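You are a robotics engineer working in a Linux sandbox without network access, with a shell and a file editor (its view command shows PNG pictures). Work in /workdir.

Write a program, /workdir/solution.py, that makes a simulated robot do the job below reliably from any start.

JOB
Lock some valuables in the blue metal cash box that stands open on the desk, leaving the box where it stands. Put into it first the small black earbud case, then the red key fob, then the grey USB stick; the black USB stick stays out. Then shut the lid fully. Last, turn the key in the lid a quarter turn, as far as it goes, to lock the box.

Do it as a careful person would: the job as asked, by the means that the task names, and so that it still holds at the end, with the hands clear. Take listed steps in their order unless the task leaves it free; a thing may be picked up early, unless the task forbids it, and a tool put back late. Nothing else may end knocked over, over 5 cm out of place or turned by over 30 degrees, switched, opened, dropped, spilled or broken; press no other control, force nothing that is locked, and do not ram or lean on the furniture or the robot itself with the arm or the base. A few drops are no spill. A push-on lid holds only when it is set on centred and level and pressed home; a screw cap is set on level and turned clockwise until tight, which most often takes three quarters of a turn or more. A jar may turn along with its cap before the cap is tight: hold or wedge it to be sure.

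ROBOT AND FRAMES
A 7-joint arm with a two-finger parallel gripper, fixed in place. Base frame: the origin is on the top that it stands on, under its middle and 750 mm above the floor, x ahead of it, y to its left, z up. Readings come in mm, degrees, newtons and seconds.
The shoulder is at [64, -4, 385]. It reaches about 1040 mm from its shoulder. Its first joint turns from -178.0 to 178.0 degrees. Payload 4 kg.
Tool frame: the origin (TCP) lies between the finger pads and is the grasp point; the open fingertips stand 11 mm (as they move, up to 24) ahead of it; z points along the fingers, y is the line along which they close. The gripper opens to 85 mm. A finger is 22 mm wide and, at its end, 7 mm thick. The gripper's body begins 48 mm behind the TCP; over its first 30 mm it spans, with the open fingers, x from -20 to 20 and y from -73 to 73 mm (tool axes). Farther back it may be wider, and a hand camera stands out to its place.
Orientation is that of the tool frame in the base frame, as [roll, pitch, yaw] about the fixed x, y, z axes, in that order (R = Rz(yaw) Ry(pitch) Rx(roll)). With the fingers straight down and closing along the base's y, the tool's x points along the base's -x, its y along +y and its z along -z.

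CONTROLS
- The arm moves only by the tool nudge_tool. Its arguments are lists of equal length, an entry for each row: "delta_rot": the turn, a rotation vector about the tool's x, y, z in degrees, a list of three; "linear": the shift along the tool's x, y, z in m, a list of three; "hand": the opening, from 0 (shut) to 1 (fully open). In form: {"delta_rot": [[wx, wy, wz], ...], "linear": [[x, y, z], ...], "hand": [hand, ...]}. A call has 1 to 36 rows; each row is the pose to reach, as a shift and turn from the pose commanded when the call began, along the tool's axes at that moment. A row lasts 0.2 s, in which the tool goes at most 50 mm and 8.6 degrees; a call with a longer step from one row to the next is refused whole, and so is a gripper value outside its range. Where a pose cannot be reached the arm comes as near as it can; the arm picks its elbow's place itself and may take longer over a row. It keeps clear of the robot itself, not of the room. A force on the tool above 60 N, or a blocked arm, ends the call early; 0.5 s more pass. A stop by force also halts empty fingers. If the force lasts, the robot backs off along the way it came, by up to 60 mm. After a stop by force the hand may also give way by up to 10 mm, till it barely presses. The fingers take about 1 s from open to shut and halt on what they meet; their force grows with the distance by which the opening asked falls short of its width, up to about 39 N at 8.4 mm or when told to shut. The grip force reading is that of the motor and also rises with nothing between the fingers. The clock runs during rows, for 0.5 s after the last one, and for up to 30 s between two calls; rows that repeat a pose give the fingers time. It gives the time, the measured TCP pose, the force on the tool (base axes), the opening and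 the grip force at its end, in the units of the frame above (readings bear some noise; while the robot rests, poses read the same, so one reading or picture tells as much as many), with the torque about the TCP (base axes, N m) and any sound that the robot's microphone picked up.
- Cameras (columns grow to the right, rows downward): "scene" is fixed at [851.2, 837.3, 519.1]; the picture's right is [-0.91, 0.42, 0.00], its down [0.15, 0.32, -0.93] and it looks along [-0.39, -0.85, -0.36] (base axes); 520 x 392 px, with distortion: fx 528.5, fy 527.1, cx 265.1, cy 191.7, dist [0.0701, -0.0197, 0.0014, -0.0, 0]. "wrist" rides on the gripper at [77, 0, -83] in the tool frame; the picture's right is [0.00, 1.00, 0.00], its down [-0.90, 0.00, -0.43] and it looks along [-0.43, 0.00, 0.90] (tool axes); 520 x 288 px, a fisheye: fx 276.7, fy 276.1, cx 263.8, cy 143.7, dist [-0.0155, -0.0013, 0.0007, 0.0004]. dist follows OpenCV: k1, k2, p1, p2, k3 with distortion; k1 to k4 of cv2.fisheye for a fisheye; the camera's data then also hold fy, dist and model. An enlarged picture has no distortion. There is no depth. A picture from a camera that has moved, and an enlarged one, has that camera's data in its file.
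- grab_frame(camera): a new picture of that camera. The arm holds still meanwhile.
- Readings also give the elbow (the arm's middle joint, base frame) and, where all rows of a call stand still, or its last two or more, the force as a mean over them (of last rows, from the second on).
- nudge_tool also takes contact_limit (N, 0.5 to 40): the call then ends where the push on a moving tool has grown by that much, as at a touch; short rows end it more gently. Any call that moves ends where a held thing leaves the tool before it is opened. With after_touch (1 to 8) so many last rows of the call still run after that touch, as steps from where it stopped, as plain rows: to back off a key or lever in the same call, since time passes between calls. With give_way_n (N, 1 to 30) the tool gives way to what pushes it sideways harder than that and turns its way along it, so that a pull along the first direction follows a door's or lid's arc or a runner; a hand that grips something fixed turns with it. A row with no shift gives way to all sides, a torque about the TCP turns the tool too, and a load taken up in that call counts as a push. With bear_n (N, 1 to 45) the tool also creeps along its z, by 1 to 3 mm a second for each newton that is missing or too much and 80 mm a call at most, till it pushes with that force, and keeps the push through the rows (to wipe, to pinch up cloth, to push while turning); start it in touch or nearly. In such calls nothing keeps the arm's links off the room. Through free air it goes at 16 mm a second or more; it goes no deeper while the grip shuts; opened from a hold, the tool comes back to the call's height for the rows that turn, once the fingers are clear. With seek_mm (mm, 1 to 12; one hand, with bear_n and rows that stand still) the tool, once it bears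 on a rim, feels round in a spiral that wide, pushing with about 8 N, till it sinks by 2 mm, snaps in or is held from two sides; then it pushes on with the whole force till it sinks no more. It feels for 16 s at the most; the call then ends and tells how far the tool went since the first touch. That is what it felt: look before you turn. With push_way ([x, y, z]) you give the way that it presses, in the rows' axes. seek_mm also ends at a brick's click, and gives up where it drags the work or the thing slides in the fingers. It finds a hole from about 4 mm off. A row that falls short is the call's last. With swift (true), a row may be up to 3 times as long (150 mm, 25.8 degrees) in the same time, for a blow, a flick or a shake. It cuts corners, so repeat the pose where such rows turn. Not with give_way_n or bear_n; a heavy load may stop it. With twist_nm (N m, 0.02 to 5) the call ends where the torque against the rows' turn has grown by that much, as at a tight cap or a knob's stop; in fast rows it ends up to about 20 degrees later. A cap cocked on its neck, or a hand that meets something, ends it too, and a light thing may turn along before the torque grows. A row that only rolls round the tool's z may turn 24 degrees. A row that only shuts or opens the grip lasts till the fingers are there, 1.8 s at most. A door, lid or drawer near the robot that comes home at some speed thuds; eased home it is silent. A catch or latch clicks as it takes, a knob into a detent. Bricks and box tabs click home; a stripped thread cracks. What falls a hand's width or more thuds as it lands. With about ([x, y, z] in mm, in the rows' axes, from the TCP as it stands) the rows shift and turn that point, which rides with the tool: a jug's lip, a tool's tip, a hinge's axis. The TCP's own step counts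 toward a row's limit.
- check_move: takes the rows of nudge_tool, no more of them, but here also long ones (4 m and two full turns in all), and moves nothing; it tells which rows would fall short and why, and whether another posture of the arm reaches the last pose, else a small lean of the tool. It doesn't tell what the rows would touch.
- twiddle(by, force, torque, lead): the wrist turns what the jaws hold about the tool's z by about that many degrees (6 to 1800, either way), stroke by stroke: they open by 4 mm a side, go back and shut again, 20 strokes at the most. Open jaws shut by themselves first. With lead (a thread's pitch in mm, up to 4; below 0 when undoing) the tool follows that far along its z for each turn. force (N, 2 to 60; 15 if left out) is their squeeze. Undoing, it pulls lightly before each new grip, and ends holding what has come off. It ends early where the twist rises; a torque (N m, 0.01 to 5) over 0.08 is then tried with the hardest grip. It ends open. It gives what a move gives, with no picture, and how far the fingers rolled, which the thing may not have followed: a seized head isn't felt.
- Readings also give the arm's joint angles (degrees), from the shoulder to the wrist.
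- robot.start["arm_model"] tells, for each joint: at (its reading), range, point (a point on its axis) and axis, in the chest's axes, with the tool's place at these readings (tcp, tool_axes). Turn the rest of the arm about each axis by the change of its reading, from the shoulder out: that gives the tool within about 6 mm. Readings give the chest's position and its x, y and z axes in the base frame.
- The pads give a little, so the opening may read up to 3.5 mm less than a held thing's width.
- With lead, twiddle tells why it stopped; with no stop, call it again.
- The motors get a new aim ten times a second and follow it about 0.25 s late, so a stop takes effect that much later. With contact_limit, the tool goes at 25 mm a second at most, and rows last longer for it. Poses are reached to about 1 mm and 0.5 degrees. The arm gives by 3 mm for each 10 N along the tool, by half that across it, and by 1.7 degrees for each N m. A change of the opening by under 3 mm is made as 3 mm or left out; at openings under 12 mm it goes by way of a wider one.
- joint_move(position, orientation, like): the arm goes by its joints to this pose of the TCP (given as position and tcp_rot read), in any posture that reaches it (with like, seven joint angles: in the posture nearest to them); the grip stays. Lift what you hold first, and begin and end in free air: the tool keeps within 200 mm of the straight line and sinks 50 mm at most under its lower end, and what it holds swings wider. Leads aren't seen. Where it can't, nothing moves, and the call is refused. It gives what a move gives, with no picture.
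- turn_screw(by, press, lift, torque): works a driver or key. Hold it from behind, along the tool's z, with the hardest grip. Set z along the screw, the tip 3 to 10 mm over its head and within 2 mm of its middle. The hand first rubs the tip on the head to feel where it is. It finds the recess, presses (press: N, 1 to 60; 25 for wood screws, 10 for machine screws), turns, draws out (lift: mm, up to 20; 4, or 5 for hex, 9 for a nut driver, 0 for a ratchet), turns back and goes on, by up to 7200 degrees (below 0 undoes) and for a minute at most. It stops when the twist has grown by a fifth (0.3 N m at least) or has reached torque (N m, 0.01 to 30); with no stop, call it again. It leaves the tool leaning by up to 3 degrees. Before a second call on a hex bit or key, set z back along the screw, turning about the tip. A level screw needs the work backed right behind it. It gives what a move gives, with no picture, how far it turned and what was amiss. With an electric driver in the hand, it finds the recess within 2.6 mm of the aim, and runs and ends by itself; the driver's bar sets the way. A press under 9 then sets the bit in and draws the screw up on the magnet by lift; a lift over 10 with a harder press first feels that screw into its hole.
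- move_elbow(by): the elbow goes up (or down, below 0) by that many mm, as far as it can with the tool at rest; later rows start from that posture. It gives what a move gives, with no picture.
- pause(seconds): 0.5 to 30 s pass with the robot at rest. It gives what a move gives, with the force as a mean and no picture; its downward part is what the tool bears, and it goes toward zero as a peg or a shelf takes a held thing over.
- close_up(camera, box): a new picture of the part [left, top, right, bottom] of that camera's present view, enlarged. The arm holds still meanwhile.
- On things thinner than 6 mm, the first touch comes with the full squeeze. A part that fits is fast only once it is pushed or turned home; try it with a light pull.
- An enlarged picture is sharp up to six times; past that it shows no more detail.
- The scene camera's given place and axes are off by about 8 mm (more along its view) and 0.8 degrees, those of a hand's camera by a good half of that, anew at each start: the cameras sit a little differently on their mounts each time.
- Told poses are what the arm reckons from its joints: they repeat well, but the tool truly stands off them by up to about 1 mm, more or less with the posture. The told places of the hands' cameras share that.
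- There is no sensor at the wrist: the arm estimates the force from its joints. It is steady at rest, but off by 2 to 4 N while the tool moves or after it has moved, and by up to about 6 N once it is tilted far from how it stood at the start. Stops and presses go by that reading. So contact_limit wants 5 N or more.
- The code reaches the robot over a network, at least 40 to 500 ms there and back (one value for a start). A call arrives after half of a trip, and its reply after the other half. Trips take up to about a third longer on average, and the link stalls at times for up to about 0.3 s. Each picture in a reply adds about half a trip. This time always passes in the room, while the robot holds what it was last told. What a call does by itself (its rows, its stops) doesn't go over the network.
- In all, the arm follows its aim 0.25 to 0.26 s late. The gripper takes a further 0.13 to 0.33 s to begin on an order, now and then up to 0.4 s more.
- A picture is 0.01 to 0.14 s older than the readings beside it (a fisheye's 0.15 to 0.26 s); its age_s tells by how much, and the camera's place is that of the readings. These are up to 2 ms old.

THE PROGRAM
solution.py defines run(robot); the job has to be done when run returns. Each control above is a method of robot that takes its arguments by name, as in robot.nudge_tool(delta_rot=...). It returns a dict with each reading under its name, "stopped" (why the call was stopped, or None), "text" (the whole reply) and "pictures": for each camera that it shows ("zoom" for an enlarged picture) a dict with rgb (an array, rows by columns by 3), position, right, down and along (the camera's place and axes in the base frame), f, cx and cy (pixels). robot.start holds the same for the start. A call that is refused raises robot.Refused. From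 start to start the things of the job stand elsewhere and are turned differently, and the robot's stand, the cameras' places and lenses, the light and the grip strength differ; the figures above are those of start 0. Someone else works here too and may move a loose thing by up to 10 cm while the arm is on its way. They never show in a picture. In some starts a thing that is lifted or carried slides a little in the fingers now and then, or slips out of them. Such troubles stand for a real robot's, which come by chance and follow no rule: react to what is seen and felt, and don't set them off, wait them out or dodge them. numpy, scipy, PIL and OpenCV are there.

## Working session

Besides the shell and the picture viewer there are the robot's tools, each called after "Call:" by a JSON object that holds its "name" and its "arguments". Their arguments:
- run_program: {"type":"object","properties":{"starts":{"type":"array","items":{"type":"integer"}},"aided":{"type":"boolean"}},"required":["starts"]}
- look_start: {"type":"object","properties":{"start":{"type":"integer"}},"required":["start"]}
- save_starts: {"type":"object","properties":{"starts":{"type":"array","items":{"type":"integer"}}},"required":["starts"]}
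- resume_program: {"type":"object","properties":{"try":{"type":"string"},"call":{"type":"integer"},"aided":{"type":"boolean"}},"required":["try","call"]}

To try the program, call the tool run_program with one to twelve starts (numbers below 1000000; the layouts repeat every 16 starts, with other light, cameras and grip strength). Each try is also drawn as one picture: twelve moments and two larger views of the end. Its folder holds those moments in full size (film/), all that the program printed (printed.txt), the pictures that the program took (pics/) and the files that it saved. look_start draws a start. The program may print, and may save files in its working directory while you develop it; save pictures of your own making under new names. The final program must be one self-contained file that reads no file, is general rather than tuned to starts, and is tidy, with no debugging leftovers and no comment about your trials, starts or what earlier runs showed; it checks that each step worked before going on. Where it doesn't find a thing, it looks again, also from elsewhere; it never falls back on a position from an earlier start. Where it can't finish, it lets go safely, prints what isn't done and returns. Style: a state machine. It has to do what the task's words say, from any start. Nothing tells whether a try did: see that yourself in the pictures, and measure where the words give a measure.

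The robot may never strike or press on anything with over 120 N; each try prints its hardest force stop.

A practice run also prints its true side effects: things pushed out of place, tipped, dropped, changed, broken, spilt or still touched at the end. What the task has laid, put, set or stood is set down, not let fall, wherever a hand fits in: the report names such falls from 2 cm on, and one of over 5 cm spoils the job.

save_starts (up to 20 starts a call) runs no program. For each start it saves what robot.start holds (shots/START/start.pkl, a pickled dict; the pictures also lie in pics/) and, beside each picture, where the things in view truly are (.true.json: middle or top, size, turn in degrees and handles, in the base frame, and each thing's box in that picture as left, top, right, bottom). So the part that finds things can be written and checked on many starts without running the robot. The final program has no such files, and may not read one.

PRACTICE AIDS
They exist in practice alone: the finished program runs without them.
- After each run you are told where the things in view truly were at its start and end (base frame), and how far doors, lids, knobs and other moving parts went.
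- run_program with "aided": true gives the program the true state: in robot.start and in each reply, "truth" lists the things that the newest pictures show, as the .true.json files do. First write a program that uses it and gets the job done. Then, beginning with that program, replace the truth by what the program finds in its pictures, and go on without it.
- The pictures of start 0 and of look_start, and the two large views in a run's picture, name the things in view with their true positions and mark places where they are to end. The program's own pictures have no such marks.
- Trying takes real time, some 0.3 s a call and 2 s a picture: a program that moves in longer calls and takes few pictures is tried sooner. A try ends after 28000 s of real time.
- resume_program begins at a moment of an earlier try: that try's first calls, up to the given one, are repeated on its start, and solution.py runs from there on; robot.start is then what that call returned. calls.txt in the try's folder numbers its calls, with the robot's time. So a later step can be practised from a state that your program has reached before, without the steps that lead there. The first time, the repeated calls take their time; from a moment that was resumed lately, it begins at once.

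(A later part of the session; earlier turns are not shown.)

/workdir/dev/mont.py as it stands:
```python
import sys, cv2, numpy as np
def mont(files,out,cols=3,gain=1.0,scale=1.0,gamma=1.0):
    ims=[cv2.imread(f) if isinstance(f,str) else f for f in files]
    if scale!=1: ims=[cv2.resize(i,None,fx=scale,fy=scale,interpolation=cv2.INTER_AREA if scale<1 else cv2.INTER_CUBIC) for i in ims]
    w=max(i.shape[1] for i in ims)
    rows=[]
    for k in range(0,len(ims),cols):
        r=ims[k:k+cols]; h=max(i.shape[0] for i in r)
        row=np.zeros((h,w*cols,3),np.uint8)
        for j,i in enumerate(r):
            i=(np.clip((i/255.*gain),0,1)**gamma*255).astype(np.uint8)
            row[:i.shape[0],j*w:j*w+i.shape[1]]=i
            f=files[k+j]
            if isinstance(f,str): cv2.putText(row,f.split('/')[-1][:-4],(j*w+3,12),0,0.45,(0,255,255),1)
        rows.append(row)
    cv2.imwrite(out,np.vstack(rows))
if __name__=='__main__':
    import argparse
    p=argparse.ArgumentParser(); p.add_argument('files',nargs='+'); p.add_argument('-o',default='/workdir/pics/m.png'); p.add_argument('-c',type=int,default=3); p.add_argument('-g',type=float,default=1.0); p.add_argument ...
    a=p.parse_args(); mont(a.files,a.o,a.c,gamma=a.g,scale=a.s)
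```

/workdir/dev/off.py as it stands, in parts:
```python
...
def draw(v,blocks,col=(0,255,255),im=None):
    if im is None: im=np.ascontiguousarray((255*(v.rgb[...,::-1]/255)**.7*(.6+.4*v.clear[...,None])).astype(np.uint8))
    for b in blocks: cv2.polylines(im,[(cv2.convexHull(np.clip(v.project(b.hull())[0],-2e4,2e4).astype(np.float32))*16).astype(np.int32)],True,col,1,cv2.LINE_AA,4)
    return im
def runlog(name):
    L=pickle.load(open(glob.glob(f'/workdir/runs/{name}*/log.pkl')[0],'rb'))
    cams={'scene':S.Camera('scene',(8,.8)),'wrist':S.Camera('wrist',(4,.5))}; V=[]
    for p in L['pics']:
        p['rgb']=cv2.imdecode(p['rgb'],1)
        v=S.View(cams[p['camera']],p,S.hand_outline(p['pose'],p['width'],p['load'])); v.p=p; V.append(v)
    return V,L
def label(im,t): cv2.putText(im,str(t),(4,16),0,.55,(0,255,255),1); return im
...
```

Call:
{"name": "run_program", "arguments": {"starts": [1,2,3,4,5,7,8,9], "aided": true}}

```text
start 1: the program ran to its end; ended at 7 s after 4 calls; force stops 0; side effects: none; picture: runs/014_start1/film.png
truly, at the start (base frame, mm): earbud case middle [703.0, 10.0, 13.0], turned 90.0 degrees; cash box middle [391.0, 88.0, 30.0], turned 169.0 degrees; key fob middle [615.0, 161.0, 6.0], turned 86.0 degrees; USB stick middle [180.0, -222.0, 4.0], turned 180.0 degrees; cash box lid middle [372.0, -5.0, 138.0], turned to 100.0 degrees (shut 0.0, open 100.0); monitor middle [537.0, -135.0, 211.0], turned 180.0 degrees; USB stick middle [220.0, -222.0, 4.0], turned 180.0 degrees
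truly, at the end (base frame, mm): earbud case middle [703.0, 10.0, 13.0], turned 90.0 degrees; cash box middle [391.0, 88.0, 30.0], turned 169.0 degrees; key fob middle [615.0, 161.0, 6.0], turned 86.0 degrees; USB stick middle [180.0, -222.0, 4.0], turned 180.0 degrees; cash box lid middle [372.0, -5.0, 138.0], turned to 100.0 degrees (shut 0.0, open 100.0); cash box key middle [368.0, -28.0, 178.0], turned to 90.0 degrees (shut 0.0, open 90.0); monitor middle [537.0, -135.0, 211.0], turned 180.0 degrees
truly, parts that move: cash box lid turns from 0 (shut) to 100 (open) degrees: 100 at the start, 100 to 100 on the way, 100 at the end; cash box key turns from 0 (shut) to 90 (open) degrees: 90 at the start, 90 to 90 on the way, 90 at the end

start 2: the program ran to its end; ended at 10 s after 5 calls; force stops 0; side effects: none; picture: runs/014_start2/film.png
truly, at the start (base frame, mm): earbud case middle [576.0, -2.0, 13.0], turned 173.0 degrees; cash box middle [402.0, 84.0, 30.0], turned -147.0 degrees; key fob middle [825.0, 8.0, 6.0], turned -168.0 degrees; USB stick middle [180.0, -222.0, 4.0], turned 180.0 degrees; cash box lid middle [454.0, 4.0, 138.0], turned to 100.0 degrees (shut 0.0, open 100.0); cash box key middle [467.0, -15.0, 178.0], turned to 90.0 degrees (shut 0.0, open 90.0); monitor middle [537.0, -135.0, 211.0], turned 180.0 degrees; coin middle [436.0, 90.0, 5.0], turned -144.0 degrees; coin middle [395.0, 67.0, 5.0], turned -151.0 degrees; coin middle [361.0, 43.0, 6.0], turned -143.0 degrees; coin middle [473.0, 116.0, 6.0], turned -143.0 degrees; coin middle [369.0, 111.0, 5.0], turned -143.0 degrees; coin middle [407.0, 145.0, 5.0], turned -143.0 degrees; coin middle [326.0, 88.0, 5.0], turned -151.0 degrees; coin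 middle [439.0, 168.0, 6.0], turned -151.0 degrees; monitor cord middle [653.0, -241.0, 57.0]
truly, at the end (base frame, mm): earbud case middle [576.0, -2.0, 13.0], turned 173.0 degrees; cash box middle [402.0, 84.0, 30.0], turned -147.0 degrees; key fob middle [825.0, 8.0, 6.0], turned -168.0 degrees; USB stick middle [180.0, -222.0, 4.0], turned 180.0 degrees; cash box lid middle [454.0, 4.0, 138.0], turned to 100.0 degrees (shut 0.0, open 100.0); cash box key middle [467.0, -15.0, 178.0], turned to 90.0 degrees (shut 0.0, open 90.0); monitor middle [537.0, -135.0, 211.0], turned 180.0 degrees
truly, parts that move: cash box lid turns from 0 (shut) to 100 (open) degrees: 100 at the start, 100 to 100 on the way, 100 at the end; cash box key turns from 0 (shut) to 90 (open) degrees: 90 at the start, 90 to 90 on the way, 90 at the end

start 3: the program ran to its end; ended at 289 s after 121 calls; force stops 0; side effects: none; picture: runs/014_start3/film.png
truly, at the start (base frame, mm): earbud case middle [854.0, -66.0, 13.0], turned 171.0 degrees; cash box middle [540.0, 92.0, 30.0], turned -64.0 degrees; key fob middle [791.0, 160.0, 6.0], turned -160.0 degrees; USB stick middle [180.0, -222.0, 4.0], turned 180.0 degrees; cash box lid middle [625.0, 134.0, 138.0], turned to 100.0 degrees (shut 0.0, open 100.0); cash box key middle [646.0, 144.0, 178.0], turned to 90.0 degrees (shut 0.0, open 90.0); coin middle [538.0, 126.0, 5.0], turned -61.0 degrees; coin middle [480.0, 104.0, 5.0], turned -60.0 degrees
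truly, at the end (base frame, mm): cash box middle [540.0, 92.0, 30.0], turned -62.0 degrees; cash box lid middle [539.0, 91.0, 65.0], turned to -0.0 degrees (shut 0.0, open 100.0); cash box key middle [501.0, 71.0, 82.0], turned to -0.0 degrees (shut 0.0, open 90.0); monitor middle [537.0, -135.0, 211.0], turned 180.0 degrees; monitor cord middle [652.0, -242.0, 57.0]
truly, parts that move: cash box lid turns from 0 (shut) to 100 (open) degrees: 100 at the start, -0 to 100 on the way, -0 at the end; cash box key turns from 0 (shut) to 90 (open) degrees: 90 at the start, -0 to 90 on the way, -0 at the end; desk drawer key turns from 0 (shut) to 90 (open) degrees: 0 at the start, 0 to 0 on the way, 0 at the end; desk drawer slides from 0 (shut) to 320 (open) mm: 0 at the start, 0 to 0 on the way, 0 at the end

start 4: the program ran to its end; ended at 175 s after 82 calls; force stops 0; side effects: usb stick is still touched; picture: runs/014_start4/film.png
truly, at the start (base frame, mm): earbud case middle [651.0, -342.0, 13.0], turned -148.0 degrees; cash box middle [281.0, -88.0, 30.0], turned 152.0 degrees; key fob middle [503.0, -321.0, 6.0], turned 79.0 degrees; USB stick middle [6.0, -249.0, 4.0], turned 135.0 degrees; cash box lid middle [236.0, -172.0, 138.0], turned to 100.0 degrees (shut 0.0, open 100.0); cash box key middle [225.0, -193.0, 178.0], turned to 90.0 degrees (shut 0.0, open 90.0); monitor middle [320.0, -440.0, 211.0], turned 135.0 degrees; coin middle [343.0, -135.0, 6.0], turned 156.0 degrees; coin middle [372.0, -81.0, 6.0], turned 147.0 degrees; coin middle [302.0, -115.0, 5.0], turned 154.0 degrees; coin middle [337.0, -63.0, 5.0], turned 156.0 degrees; coin middle [262.0, -91.0, 5.0], turned 148.0 degrees; coin middle [288.0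, -46.0, 5.0], turned 156.0 degrees; coin middle [225.0, -72.0, 6.0], turned 155.0 degrees
truly, at the end (base frame, mm): earbud case middle [333.0, -112.0, 19.0], turned -28.0 degrees; cash box middle [281.0, -88.0, 30.0], turned 152.0 degrees; key fob middle [280.0, -47.0, 13.0], turned 62.0 degrees; USB stick middle [73.0, -201.0, 515.0], turned 63.0 degrees; cash box lid middle [236.0, -172.0, 138.0], turned to 100.0 degrees (shut 0.0, open 100.0)
truly, parts that move: cash box lid turns from 0 (shut) to 100 (open) degrees: 100 at the start, 100 to 100 on the way, 100 at the end; cash box key turns from 0 (shut) to 90 (open) degrees: 90 at the start, 90 to 90 on the way, 90 at the end; desk drawer key turns from 0 (shut) to 90 (open) degrees: 0 at the start, 0 to 0 on the way, 0 at the end; desk drawer slides from 0 (shut) to 320 (open) mm: 0 at the start, 0 to 0 on the way, 0 at the end

start 5: the program ran to its end; ended at 7 s after 5 calls; force stops 0; side effects: none; picture: runs/014_start5/film.png
truly, at the start (base frame, mm): earbud case middle [744.0, 32.0, 13.0], turned -161.0 degrees; cash box middle [384.0, 85.0, 30.0], turned -81.0 degrees; key fob middle [615.0, 120.0, 6.0], turned -138.0 degrees; USB stick middle [180.0, -222.0, 4.0], turned 180.0 degrees; cash box lid middle [478.0, 99.0, 138.0], turned to 100.0 degrees (shut 0.0, open 100.0); cash box key middle [501.0, 103.0, 178.0], turned to 90.0 degrees (shut 0.0, open 90.0); monitor middle [537.0, -135.0, 211.0], turned 180.0 degrees; coin middle [384.0, 163.0, 6.0], turned -77.0 degrees; coin middle [393.0, 118.0, 5.0], turned -79.0 degrees
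truly, at the end (base frame, mm): earbud case middle [744.0, 32.0, 13.0], turned -161.0 degrees; cash box middle [384.0, 85.0, 30.0], turned -81.0 degrees; key fob middle [615.0, 120.0, 6.0], turned -138.0 degrees; USB stick middle [180.0, -222.0, 4.0], turned 180.0 degrees; cash box lid middle [478.0, 99.0, 138.0], turned to 100.0 degrees (shut 0.0, open 100.0); cash box key middle [501.0, 103.0, 178.0], turned to 90.0 degrees (shut 0.0, open 90.0); monitor middle [537.0, -135.0, 211.0], turned 180.0 degrees
truly, parts that move: cash box lid turns from 0 (shut) to 100 (open) degrees: 100 at the start, 100 to 100 on the way, 100 at the end; cash box key turns from 0 (shut) to 90 (open) degrees: 90 at the start, 90 to 90 on the way, 90 at the end

start 7: the program ran to its end; ended at 284 s after 116 calls; force stops 0; side effects: none; picture: runs/014_start7/film.png
truly, at the start (base frame, mm): earbud case middle [914.0, 40.0, 13.0], turned 141.0 degrees; cash box middle [494.0, 123.0, 30.0], turned 93.0 degrees; key fob middle [821.0, 145.0, 6.0], turned 148.0 degrees; USB stick middle [180.0, -222.0, 4.0], turned 180.0 degrees; cash box lid middle [399.0, 117.0, 138.0], turned to 100.0 degrees (shut 0.0, open 100.0); cash box key middle [376.0, 116.0, 178.0], turned to 90.0 degrees (shut 0.0, open 90.0); monitor middle [535.0, -132.0, 211.0], turned 178.0 degrees; monitor power point switch middle [690.0, -337.0, 202.0], turned to 8.0 degrees (shut -8.0, open 8.0); monitor plug middle [690.0, -329.0, 150.0], turned 180.0 degrees; coin middle [487.0, 45.0, 6.0], turned 97.0 degrees; monitor cord middle [652.0, -239.0, 57.0]; coin middle [549.0, 49.0, 6.0], turned 89.0 degrees; coin middle [482.0, 90.0, 5.0], turned 96.0 degrees; coin middle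 [545.0, 89.0, 5.0], turned 98.0 degrees
truly, at the end (base frame, mm): cash box middle [495.0, 121.0, 30.0], turned 96.0 degrees; cash box lid middle [497.0, 121.0, 65.0], turned to -0.0 degrees (shut 0.0, open 100.0); cash box key middle [540.0, 126.0, 82.0], turned to 0.0 degrees (shut 0.0, open 90.0); monitor middle [535.0, -132.0, 211.0], turned 178.0 degrees; monitor cord middle [652.0, -239.0, 57.0]
truly, parts that move: cash box lid turns from 0 (shut) to 100 (open) degrees: 100 at the start, -0 to 100 on the way, -0 at the end; cash box key turns from 0 (shut) to 90 (open) degrees: 90 at the start, -0 to 90 on the way, 0 at the end; monitor power point switch turns from -8 (shut) to 8 (open) degrees: 8 at the start, 8 to 8 on the way, 8 at the end; desk drawer key turns from 0 (shut) to 90 (open) degrees: 0 at the start, 0 to 0 on the way, 0 at the end

start 8: the program ran to its end; ended at 152 s after 66 calls; force stops 0; side effects: none; picture: runs/014_start8/film.png
truly, at the start (base frame, mm): earbud case middle [131.0, -813.0, 13.0], turned 29.0 degrees; cash box middle [95.0, -345.0, 30.0], turned 18.0 degrees; key fob middle [68.0, -582.0, 6.0], turned 128.0 degrees; USB stick middle [-222.0, -180.0, 4.0], turned 90.0 degrees; cash box lid middle [65.0, -255.0, 138.0], turned to 100.0 degrees (shut 0.0, open 100.0)
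truly, at the end (base frame, mm): earbud case middle [146.0, -321.0, 19.0], turned -162.0 degrees; cash box middle [95.0, -345.0, 30.0], turned 18.0 degrees; key fob middle [44.0, -369.0, 12.0], turned 18.0 degrees; USB stick middle [-222.0, -180.0, 4.0], turned 90.0 degrees; cash box lid middle [65.0, -255.0, 138.0], turned to 100.0 degrees (shut 0.0, open 100.0); USB stick middle [-222.0, -220.0, 4.0], turned 90.0 degrees; monitor middle [-135.0, -537.0, 211.0], turned 90.0 degrees; coin middle [19.0, -358.0, 6.0], turned 22.0 degrees; coin middle [61.0, -342.0, 5.0], turned 21.0 degrees
truly, parts that move: cash box lid turns from 0 (shut) to 100 (open) degrees: 100 at the start, 100 to 100 on the way, 100 at the end; cash box key turns from 0 (shut) to 90 (open) degrees: 90 at the start, 90 to 90 on the way, 90 at the end; desk drawer key turns from 0 (shut) to 90 (open) degrees: 0 at the start, 0 to 0 on the way, 0 at the end; desk drawer slides from 0 (shut) to 320 (open) mm: 0 at the start, 0 to 0 on the way, 0 at the end

start 9: the program ran to its end; ended at 360 s after 147 calls; force stops 0; side effects: none; picture: runs/014_start9/film.png
truly, at the start (base frame, mm): earbud case middle [444.0, 53.0, 13.0], turned -82.0 degrees; cash box middle [297.0, 141.0, 30.0], turned -175.0 degrees; key fob middle [613.0, 152.0, 6.0], turned -22.0 degrees; USB stick middle [130.0, -222.0, 4.0], turned 180.0 degrees; cash box lid middle [305.0, 46.0, 138.0], turned to 100.0 degrees (shut 0.0, open 100.0); monitor middle [487.0, -135.0, 211.0], turned 180.0 degrees; monitor power point switch middle [640.0, -337.0, 202.0], turned to 8.0 degrees (shut -8.0, open 8.0); monitor plug middle [640.0, -329.0, 150.0], turned 180.0 degrees; monitor cord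 middle [602.0, -242.0, 57.0]
truly, at the end (base frame, mm): cash box middle [299.0, 142.0, 30.0], turned -172.0 degrees; cash box lid middle [299.0, 143.0, 65.0], turned to -0.0 degrees (shut 0.0, open 100.0); cash box key middle [293.0, 186.0, 82.0], turned to 0.0 degrees (shut 0.0, open 90.0); desk drawer key middle [205.0, 203.0, -78.0], turned to 0.0 degrees (shut 0.0, open 90.0); monitor middle [487.0, -135.0, 211.0], turned 180.0 degrees; desk drawer middle [76.0, 39.0, -113.0], slid to 0.0 (shut 0.0, open 320.0)
truly, parts that move: cash box lid turns from 0 (shut) to 100 (open) degrees: 100 at the start, -0 to 100 on the way, -0 at the end; monitor power point switch turns from -8 (shut) to 8 (open) degrees: 8 at the start, 8 to 8 on the way, 8 at the end; cash box key turns from 0 (shut) to 90 (open) degrees: 90 at the start, -0 to 90 on the way, 0 at the end; desk drawer key turns from 0 (shut) to 90 (open) degrees: 0 at the start, 0 to 0 on the way, 0 at the end; desk drawer slides from 0 (shut) to 320 (open) mm: 0 at the start, 0 to 0 on the way, 0 at the end
```

```bash
cd /workdir/runs; for s in 1 2 3 4 5 7 8 9; do echo == $s; grep -E "JM off|REFUSED|TROUBLE|MOVED|thud|left the|^home|^turned" 014_start$s/log.txt | cut -c1-220; done; grep -E "STOP|^[A-Z]" 014_start9/log.txt | cut -c1-110 | head -50
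```

```text
== 1
   JM off [-23.5, 0.4, -8.3, 92.3, 0.0, 87.3, -147.4] [ -12.7    0.1    2.6   92.7   -0.1   87.2 -147.3]
TROUBLE the arm does not get there
== 2
   JM off [22.7, -2.4, 8.6, 95.2, 0.5, 86.9, -160.6] [  13.2   -1.9   -0.4   94.8   -0.    87.1 -159.7]
TROUBLE the arm does not get there
== 3
   JM off [15.4, 14.0, -4.5, 93.3, 5.5, 79.3, -67.9] [ 13.   14.3  -7.8  93.1   6.5  79.4 -69.1]
   JM off [-55.6, 40.0, -2.9, 143.2, 2.7, -1.7, -72.9] [-54.8  40.   -2.1 143.   17.1  -1.4 -87.5]
   JM off [-59.4, 2.2, -31.0, 111.2, 2.1, 40.3, -109.6] [ -67.4    2.6  -39.7  111.1    3.8   40.2 -111.2]
home 101 247.3 [457.7  51.8  81.6] [   1.   43.   -5.  125.  -10.    2. -148.] w 50.1 F [ 0.4 -0.2  7.7] lid -0.0 key 90.0 [540.0, 92.0, 30.0] -64.0
   JM off [24.9, 24.6, 11.6, 126.3, 16.8, 5.7, -31.5] [ 25.9  24.8  12.9 126.3  11.3   5.3 -26.3]
turned 113 278.4 [500.3  72.5 100.9] [ -7.  48. -24. 106.  34.  34.  80.] w 3.6 F [ 0.2 -0.1  7.4] lid -0.0 key -0.0 [541.0, 92.0, 30.0] -62.0
== 4
   JM off [-25.7, 6.2, -4.4, 86.3, 0.4, 87.3, 69.8] [-22.1   6.3  -0.2  86.2   0.   87.5  70.2]
   JM off [-23.6, 57.6, 11.8, 75.2, 5.4, 33.8, -147.5] [ -25.    57.5    9.3   75.2    8.7   33.9 -150. ]
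   JM off [-24.2, 35.3, -1.3, 135.6, 4.2, 8.9, -9.0] [-23.7  35.3  -0.4 135.5   0.3   9.1  -5.1]
   JM off [-14.4, 34.8, 0.0, 140.1, -5.2, 12.9, -98.6] [ -15.4   34.8   -1.6  139.9   -1.    13.1 -103.2]
   JM off [-65.4, 17.0, 13.1, 115.1, 16.1, 66.3, -140.5] [ -69.7   16.7    7.8  115.    17.4   66.8 -142. ]
   JM off [-92.8, 20.3, 4.8, 136.3, 10.0, 37.1, -99.8] [ -96.8   20.5   -0.3  136.    12.5   37.6 -103.2]
   JM off [-94.8, 36.4, 1.3, 138.2, 21.8, 10.0, -60.7] [-94.8  36.5   1.  138.3  24.5   9.9 -63.7]
   REFUSED joint_move it found no way there; nothing moved
   REFUSED joint_move it found no way there; nothing moved
   REFUSED joint_move it found no way there; nothing moved
   REFUSED joint_move it found no way there; nothing moved
   MOVED USB stick [60.0, -176.0, 243.0] [-18.0, -210.0, 361.0] FIND [60.4, -174.7, 265.5] 80
   JM off [-62.2, -2.4, 26.5, 116.4, 15.2, 78.5, -93.5] [-69.   -2.   19.8 116.1  15.   78.5 -93.5]
   MOVED USB stick [-18.0, -210.0, 361.0] [74.0, -201.0, 516.0] FIND [-12.1, -214.1, 382.5] 81
   JM off [-50.2, -2.1, 12.8, 90.0, 15.0, 112.7, -143.7] [ -59.9   -1.7    3.5   89.7   14.7  112.6 -143.4]
   JM off [-50.2, -2.1, 12.8, 90.0, 15.0, 112.6, -143.7] [ -59.9   -1.7    3.5   89.7   14.7  112.6 -143.4]
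TROUBLE the arm does not get there
== 5
   JM off [-3.8, -1.4, -17.7, 94.2, -0.3, 87.2, 160.8] [ 14.1  -1.9  -0.4  94.8  -0.   87.1 160.3]
TROUBLE the arm does not get there
== 7
   REFUSED joint_move it found no way there; nothing moved
   JM off [-43.5, 1.6, -1.1, 131.9, 3.5, 63.8, -15.0] [-39.3   1.6   3.2 132.    3.3  63.9 -14.8]
   REFUSED joint_move it found no way there; nothing moved
   JM off [-30.0, 0.4, 3.7, 110.4, -13.9, 100.7, -24.5] [-34.7   0.5  -0.9 110.3 -13.9 100.7 -24.4]
   JM off [-15.9, 2.5, -9.0, 106.3, -6.1, 83.3, -23.5] [-19.5   2.6 -12.9 106.1  -5.9  83.5 -23.8]
home 95 232.9 [585.5 127.9  82. ] [12. 60. -1. 73. -1. 58. -9.] w 50.0 F [-2.7  2.4  5.7] lid -0.0 key 90.0 [494.0, 123.0, 30.0] 93.0
turned 108 272.0 [540.4 125.7 100.9] [  0.  51. -23.  96.  29.  39.  58.] w 3.2 F [-0.4  2.5  4.9] lid -0.0 key -0.0 [495.0, 121.0, 30.0] 96.0
== 8
   JM off [-91.2, 38.2, 1.9, 121.5, -3.1, 20.6, -66.5] [-92.8  38.2  -0.1 121.4   0.4  20.6 -69.9]
   JM off [-104.8, -1.8, 23.2, 137.8, 38.1, 33.7, -82.2] [-118.    -1.2    9.9  137.4   37.5   33.6  -81.9]
   JM off [-104.7, -1.7, 23.1, 137.8, 38.1, 33.7, -82.4] [-118.    -1.2    9.9  137.4   37.5   33.6  -81.9]
   JM off [-104.7, -1.7, 23.1, 137.8, 38.1, 33.7, -82.4] [-118.    -1.2    9.9  137.4   37.5   33.6  -81.9]
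TROUBLE the arm does not get there
== 9
   JM off [27.0, 11.5, -4.6, 79.8, 1.0, 89.1, 4.0] [30.  11.2 -0.8 80.   0.2 88.9  4.9]
   JM off [27.7, 6.2, -3.3, 86.2, 0.4, 87.3, 69.5] [30.4  6.3 -0.2 86.2  0.  87.5 70.2]
   STOP 73 joint_move [65.1, -185.0, 272.3] [1.3, 0.5, 1.8] 29.2 the held thing left the tool; the commanded pose is now the measured o thud
   JM off [-32.1, -1.5, 26.9, 141.1, 23.5, 50.0, -38.6] [-26.4  -7.9  33.6 140.5  25.9  49.3 -21.9]
   JM off [4.1, 39.7, -22.3, 137.6, -15.2, 0.7, 88.9] [  3.8  39.7 -22.5 137.5 -18.9   0.9  93. ]
   JM off [-36.2, 2.2, -53.1, 92.1, -22.0, 89.0, -11.8] [-43.3   3.2 -61.2  91.8 -21.1  88.7 -12.6]
   JM off [-67.6, -6.6, -1.5, 109.9, -13.6, 103.2, 19.6] [-70.8  -6.4  -4.4 109.7 -13.7 103.5  20.1]
   JM off [-105.3, 5.9, 12.2, 136.6, 29.6, 43.4, -32.1] [-108.3    5.7    9.1  136.6   29.9   43.4  -32.4]
   JM off [-117.4, 14.6, -7.6, 143.2, -5.3, 38.7, 70.2] [-120.9   15.1  -11.8  143.    -3.7   38.6   67.9]
   JM off [-96.5, -1.1, -19.0, 133.2, 23.5, 60.9, 94.9] [-100.1   -1.   -22.6  133.2   23.5   60.7   95. ]
   JM off [-76.8, 1.9, -30.6, 105.2, 9.2, 85.9, 64.8] [-83.8   2.  -37.6 105.2   9.3  85.8  64.6]
   JM off [-63.9, 4.8, -48.8, 77.1, -5.1, 111.0, 34.8] [-67.4   5.  -52.7  77.2  -4.8 110.8  34.2]
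   JM off [35.8, 35.1, -0.9, 134.5, 4.6, 10.5, 53.9] [ 36.3  35.    0.  134.4   0.8  10.7  58.1]
   JM off [13.8, 32.0, -7.9, 108.0, -5.1, 63.6, 161.9] [ 16.5  31.8  -4.  107.9  -7.   64.1 164.1]
   JM off [12.3, 2.8, 3.8, 130.7, -0.4, 46.5, 86.6] [  7.9   2.9  -0.9 130.6   0.1  46.6  86.1]
   STOP 127 nudge_tool [289.4, 232.6, 81.7] [-0.7, -1.5, 5.1] 50.0 None thud
home 127 313.8 [289.4 232.6  81.7] [ 52.  43.   1. 123.  16.  22.  28.] w 50.0 F [-0.7 -1.5  5.1] lid -0.0 key 90.0 [297.0, 141.0, 30.0] -175.0
turned 139 347.1 [292.8 186.2 100.3] [ 29.  38. -12. 135.  44.  11. -74.] w 3.2 F [0.9 0.7 4.7] lid -0.0 key -0.0 [299.0, 142.0, 30.0] -172.0
SURVEY 0 0.0 [ 412.9 -203.1  409.9] [  -8.   14.   28.   90.   -7.   77. -142.] w 85.3 F [0. 0. 0.]
CALIBRATE 16 23.5 [368.8 184.5 480.3] [28.  6. -3. 86.  0. 87. 70.] w 85.3 F [-1.  -0.3 -0.1]
FIND 22 48.7 [312.7 169.8 223.1] [  46.   32.    6.  108.    6.   64. -163.] w 85.3 F [-0.1  1.   0. ]
APPROACH 24 51.8 [440.5  86.5 298.1] [  37.   26.   10.  100.   19.   67. -127.] w 85.3 F [-0.2 -1.   1. ]
GRASP 28 60.0 [459.   45.8 100.6] [  1.  46.  -3. 104.  -4.  40. -51.] w 70.5 F [ 0.2 -0.1 -0.6]
CARRY 31 69.0 [459.3  45.4 100.9] [  1.  46.  -2. 104.  -5.  40. -50.] w 50.8 F [ 2.5 -0.1  0.1]
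SET_DOWN 35 76.2 [257.3 131.1 112.5] [ 43.  36.   5. 136.   7.  19. -10.] w 50.8 F [ 0.6 -1.5 -0.3]
   STOP 37 nudge_tool [258.0, 131.9, 34.4] [1.8, 0.5, -0.6] 50.8 stopped in row 9: the force on the tool chang
CHECK_THING 39 86.9 [257.4 131.8 112.1] [ 43.  36.   5. 136.   7.  19. -10.] w 62.1 F [0.4 0.6 1.8]
FIND 40 86.9 [257.4 131.8 112.1] [ 43.  36.   5. 136.   7.  19. -10.] w 62.1 F [0.4 0.6 1.8]
APPROACH 42 89.8 [585.6 165.2 298.7] [ 28.  25.   8. 102.  11.  31. -30.] w 62.1 F [ 0.2 -1.9  0.7]
GRASP 46 95.6 [612.9 152.  100.9] [ 16.  55.   1.  78.  -0.  47. -37.] w 45.9 F [ 0.4 -0.3 -0.7]
CARRY 49 104.5 [612.7 151.7 100.9] [ 16.  55.   1.  78.  -1.  46. -37.] w 28.1 F [ 0.9 -1.  -0.3]
SET_DOWN 52 109.4 [352.7 152.7 111.6] [ 26.  36.  -1. 129.   3.  15. -25.] w 28.1 F [ 0.8 -0.3  0. ]
   STOP 54 nudge_tool [353.1, 153.3, 33.0] [-0.4, 0.4, 0.9] 28.1 stopped in row 10: the force on the tool chan
CHECK_THING 56 120.3 [351.8 152.3 112. ] [ 27.  36.  -1. 129.   2.  15. -25.] w 37.5 F [ 1.2 -0.3  0.8]
FIND 57 120.3 [351.8 152.3 112. ] [ 27.  36.  -1. 129.   2.  15. -25.] w 37.5 F [ 1.2 -0.3  0.8]
APPROACH 63 136.2 [ 152.9 -206.4  297.5] [ -36.   11.    8.  124.   17.   65. -146.] w 37.5 F [1.9 1.4 0.1]
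GRASP 67 143.3 [ 155.1 -222.    96.8] [ -43.   40.   12.  138.   19.   13. -146.] w 74.8 F [1.5 0.4 0.5]
CARRY 70 152.3 [ 154.8 -221.6   96.7] [ -42.   40.   14.  138.   16.   12. -142.] w 55.9 F [0.8 1.4 0.3]
   STOP 73 joint_move [65.1, -185.0, 272.3] [1.3, 0.5, 1.8] 29.2 the held thing left the tool; the commanded p
SET_DOWN 80 179.1 [314.1 178.8 108.8] [  4.  40. -22. 138. -15.   1.  89.] w 0.0 F [ 1.3 -0.4  0.9]
   STOP 82 nudge_tool [314.6, 179.2, 29.9] [2.2, -0.1, 1.6] 0.0 stopped in row 10: the force on the tool chang
CHECK_THING 84 190.6 [314.  178.  109.4] [  3.  40. -23. 138. -12.   0.  87.] w 66.4 F [ 1.  -0.4  1.7]
FIND 85 190.6 [314.  178.  109.4] [  3.  40. -23. 138. -12.   0.  87.] w 66.4 F [ 1.  -0.4  1.7]
APPROACH 94 222.7 [ -95.4 -200.9  297.9] [ -87.   -2.   10.  138.   36.   47. -109.] w 66.4 F [-0.3  1.4  0.6]
GRASP 99 238.5 [-146.8 -213.   101.8] [-137.   37.   -4.  135.   17.    8.   98.] w 36.5 F [ 0.5 -0.1 -0.9]
CARRY 102 247.2 [-146.9 -213.1  101.4] [-137.   37.   -4.  135.   18.    8.   96.] w 18.1 F [ 0.  -1.2  0.2]
SET_DOWN 112 271.9 [299.9 176.6 110.3] [ 36.  35.  -1. 134.   5.  10.  54.] w 18.1 F [ 1.2 -1.1 -1.1]
   STOP 114 nudge_tool [300.5, 177.0, 34.1] [0.3, -1.3, 0.4] 18.1 stopped in row 9: the force on the tool chan
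CHECK_THING 116 282.4 [301.1 176.6 111.7] [ 35.  35.  -2. 134.   6.  11.  53.] w 28.1 F [ 0.7  1.6 -0.2]
CLOSE_LID 117 282.4 [301.1 176.6 111.7] [ 35.  35.  -2. 134.   6.  11.  53.] w 28.1 F [ 0.7  1.6 -0.2] lid 100
   STOP 127 nudge_tool [289.4, 232.6, 81.7] [-0.7, -1.5, 5.1] 50.0 None thud
CHECK_LID 130 318.7 [288.  243.5 142.5] [ 51.  34.  -2. 120.  14.  33.  29.] w 63.7 F [ 0.8  1.5 -0.8] lid -0.
TURN_KEY 134 329.7 [296.6 173.9 212.5] [  59.   29.    9.  116.   14.   55. -150.] w 63.7 F [-0.7  0.3 -2.2] l
CHECK_KEY 142 352.4 [293.7 185.8 170.8] [ 15.  28. -30. 132.  31.  27. -62.] w 24.8 F [ 0.2 -0.5 -0.7] lid -0.
```

```bash
cd /workdir/runs; grep -B3 -A3 REFUSED 014_start7/log.txt | cut -c1-150; grep -B3 -A1 REFUSED 014_start4/log.txt | cut -c1-150; sed -n 68,82p 014_start4/calls.txt; ls 014_start9/film; cd ../dev;  python3 - <<'E'
from off import *
V,L=runlog('014_start9')
mont([label(draw(v,[]),f"{i} {v.p['tag']} f{v.focus:.0f}") for i,v in enumerate(V) if 12<=i<30],'/workdir/pics/m.png',6,scale=.62)
E
```

```text
GRASP 67 157.6 [ 188.1 -222.1  102. ] [-53.  36.   2. 139.  24.   9. -60.] w 37.5 F [ 0.5  2.1 -1. ]
CARRY 70 166.4 [ 187.8 -222.3  102.3] [-52.  36.   3. 139.  22.   9. -58.] w 18.1 F [ 0.6  1.5 -0.8]
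slot 14.0 -35.0 270.0 0.0 [27.8  9.6  9.   9. ] 70 166.4 [ 187.8 -222.3  102.3] [-52.  36.   3. 139.  22.   9. -58.] w 18.1 F [ 0.6  1.5 -0.8]
   REFUSED joint_move it found no way there; nothing moved
   JM off [-43.5, 1.6, -1.1, 131.9, 3.5, 63.8, -15.0] [-39.3   1.6   3.2 132.    3.3  63.9 -14.8]
   REFUSED joint_move it found no way there; nothing moved
   JM off [-30.0, 0.4, 3.7, 110.4, -13.9, 100.7, -24.5] [-34.7   0.5  -0.9 110.3 -13.9 100.7 -24.4]
   JM off [-15.9, 2.5, -9.0, 106.3, -6.1, 83.3, -23.5] [-19.5   2.6 -12.9 106.1  -5.9  83.5 -23.8]
SET_DOWN 81 189.5 [528.  138.9 111.5] [ 22.  47.   4.  96.   5.  38. -21.] w 18.1 F [ 0.7 -0.5  1.4]
GRASP 70 150.7 [  11.5 -254.1  102.5] [-95.  36.   1. 138.  22.  10. -61.] w 38.0 F [-0.7  2.8  1.3]
CARRY 73 159.1 [  11.7 -254.   102. ] [-94.  36.   2. 138.  20.  10. -59.] w 18.3 F [-1.9  1.3 -0.1]
slot 63.0 14.0 180.0 16.0 [27.7 11.8  8.   8. ] 73 159.1 [  11.7 -254.   102. ] [-94.  36.   2. 138.  20.  10. -59.] w 18.3 F [-1.9  1.3 -0.1]
   REFUSED joint_move it found no way there; nothing moved
   REFUSED joint_move it found no way there; nothing moved
   REFUSED joint_move it found no way there; nothing moved
FIND 78 165.2 [  60.4 -174.7  265.5] [-57.  -7.  31. 143.   5.  44. -54.] w 18.3 F [-2.1  1.  -0.2]
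   REFUSED joint_move it found no way there; nothing moved
   MOVED USB stick [60.0, -176.0, 243.0] [-18.0, -210.0, 361.0] FIND [60.4, -174.7, 265.5] 80
68 149.3 s joint_move
69 150.7 s nudge_tool
70 150.8 s close_up
71 154.7 s nudge_tool
72 156.7 s nudge_tool
73 159.1 s nudge_tool
74 162.7 s joint_move
75 165.2 s joint_move
76 170.3 s joint_move
77 173.6 s joint_move
78 174.8 s joint_move
00_0s.png
01_23s.png
02_49s.png
03_73s.png
04_93s.png
05_113s.png
06_144s.png
07_173s.png
08_210s.png
09_253s.png
10_315s.png
11_360s.png
```

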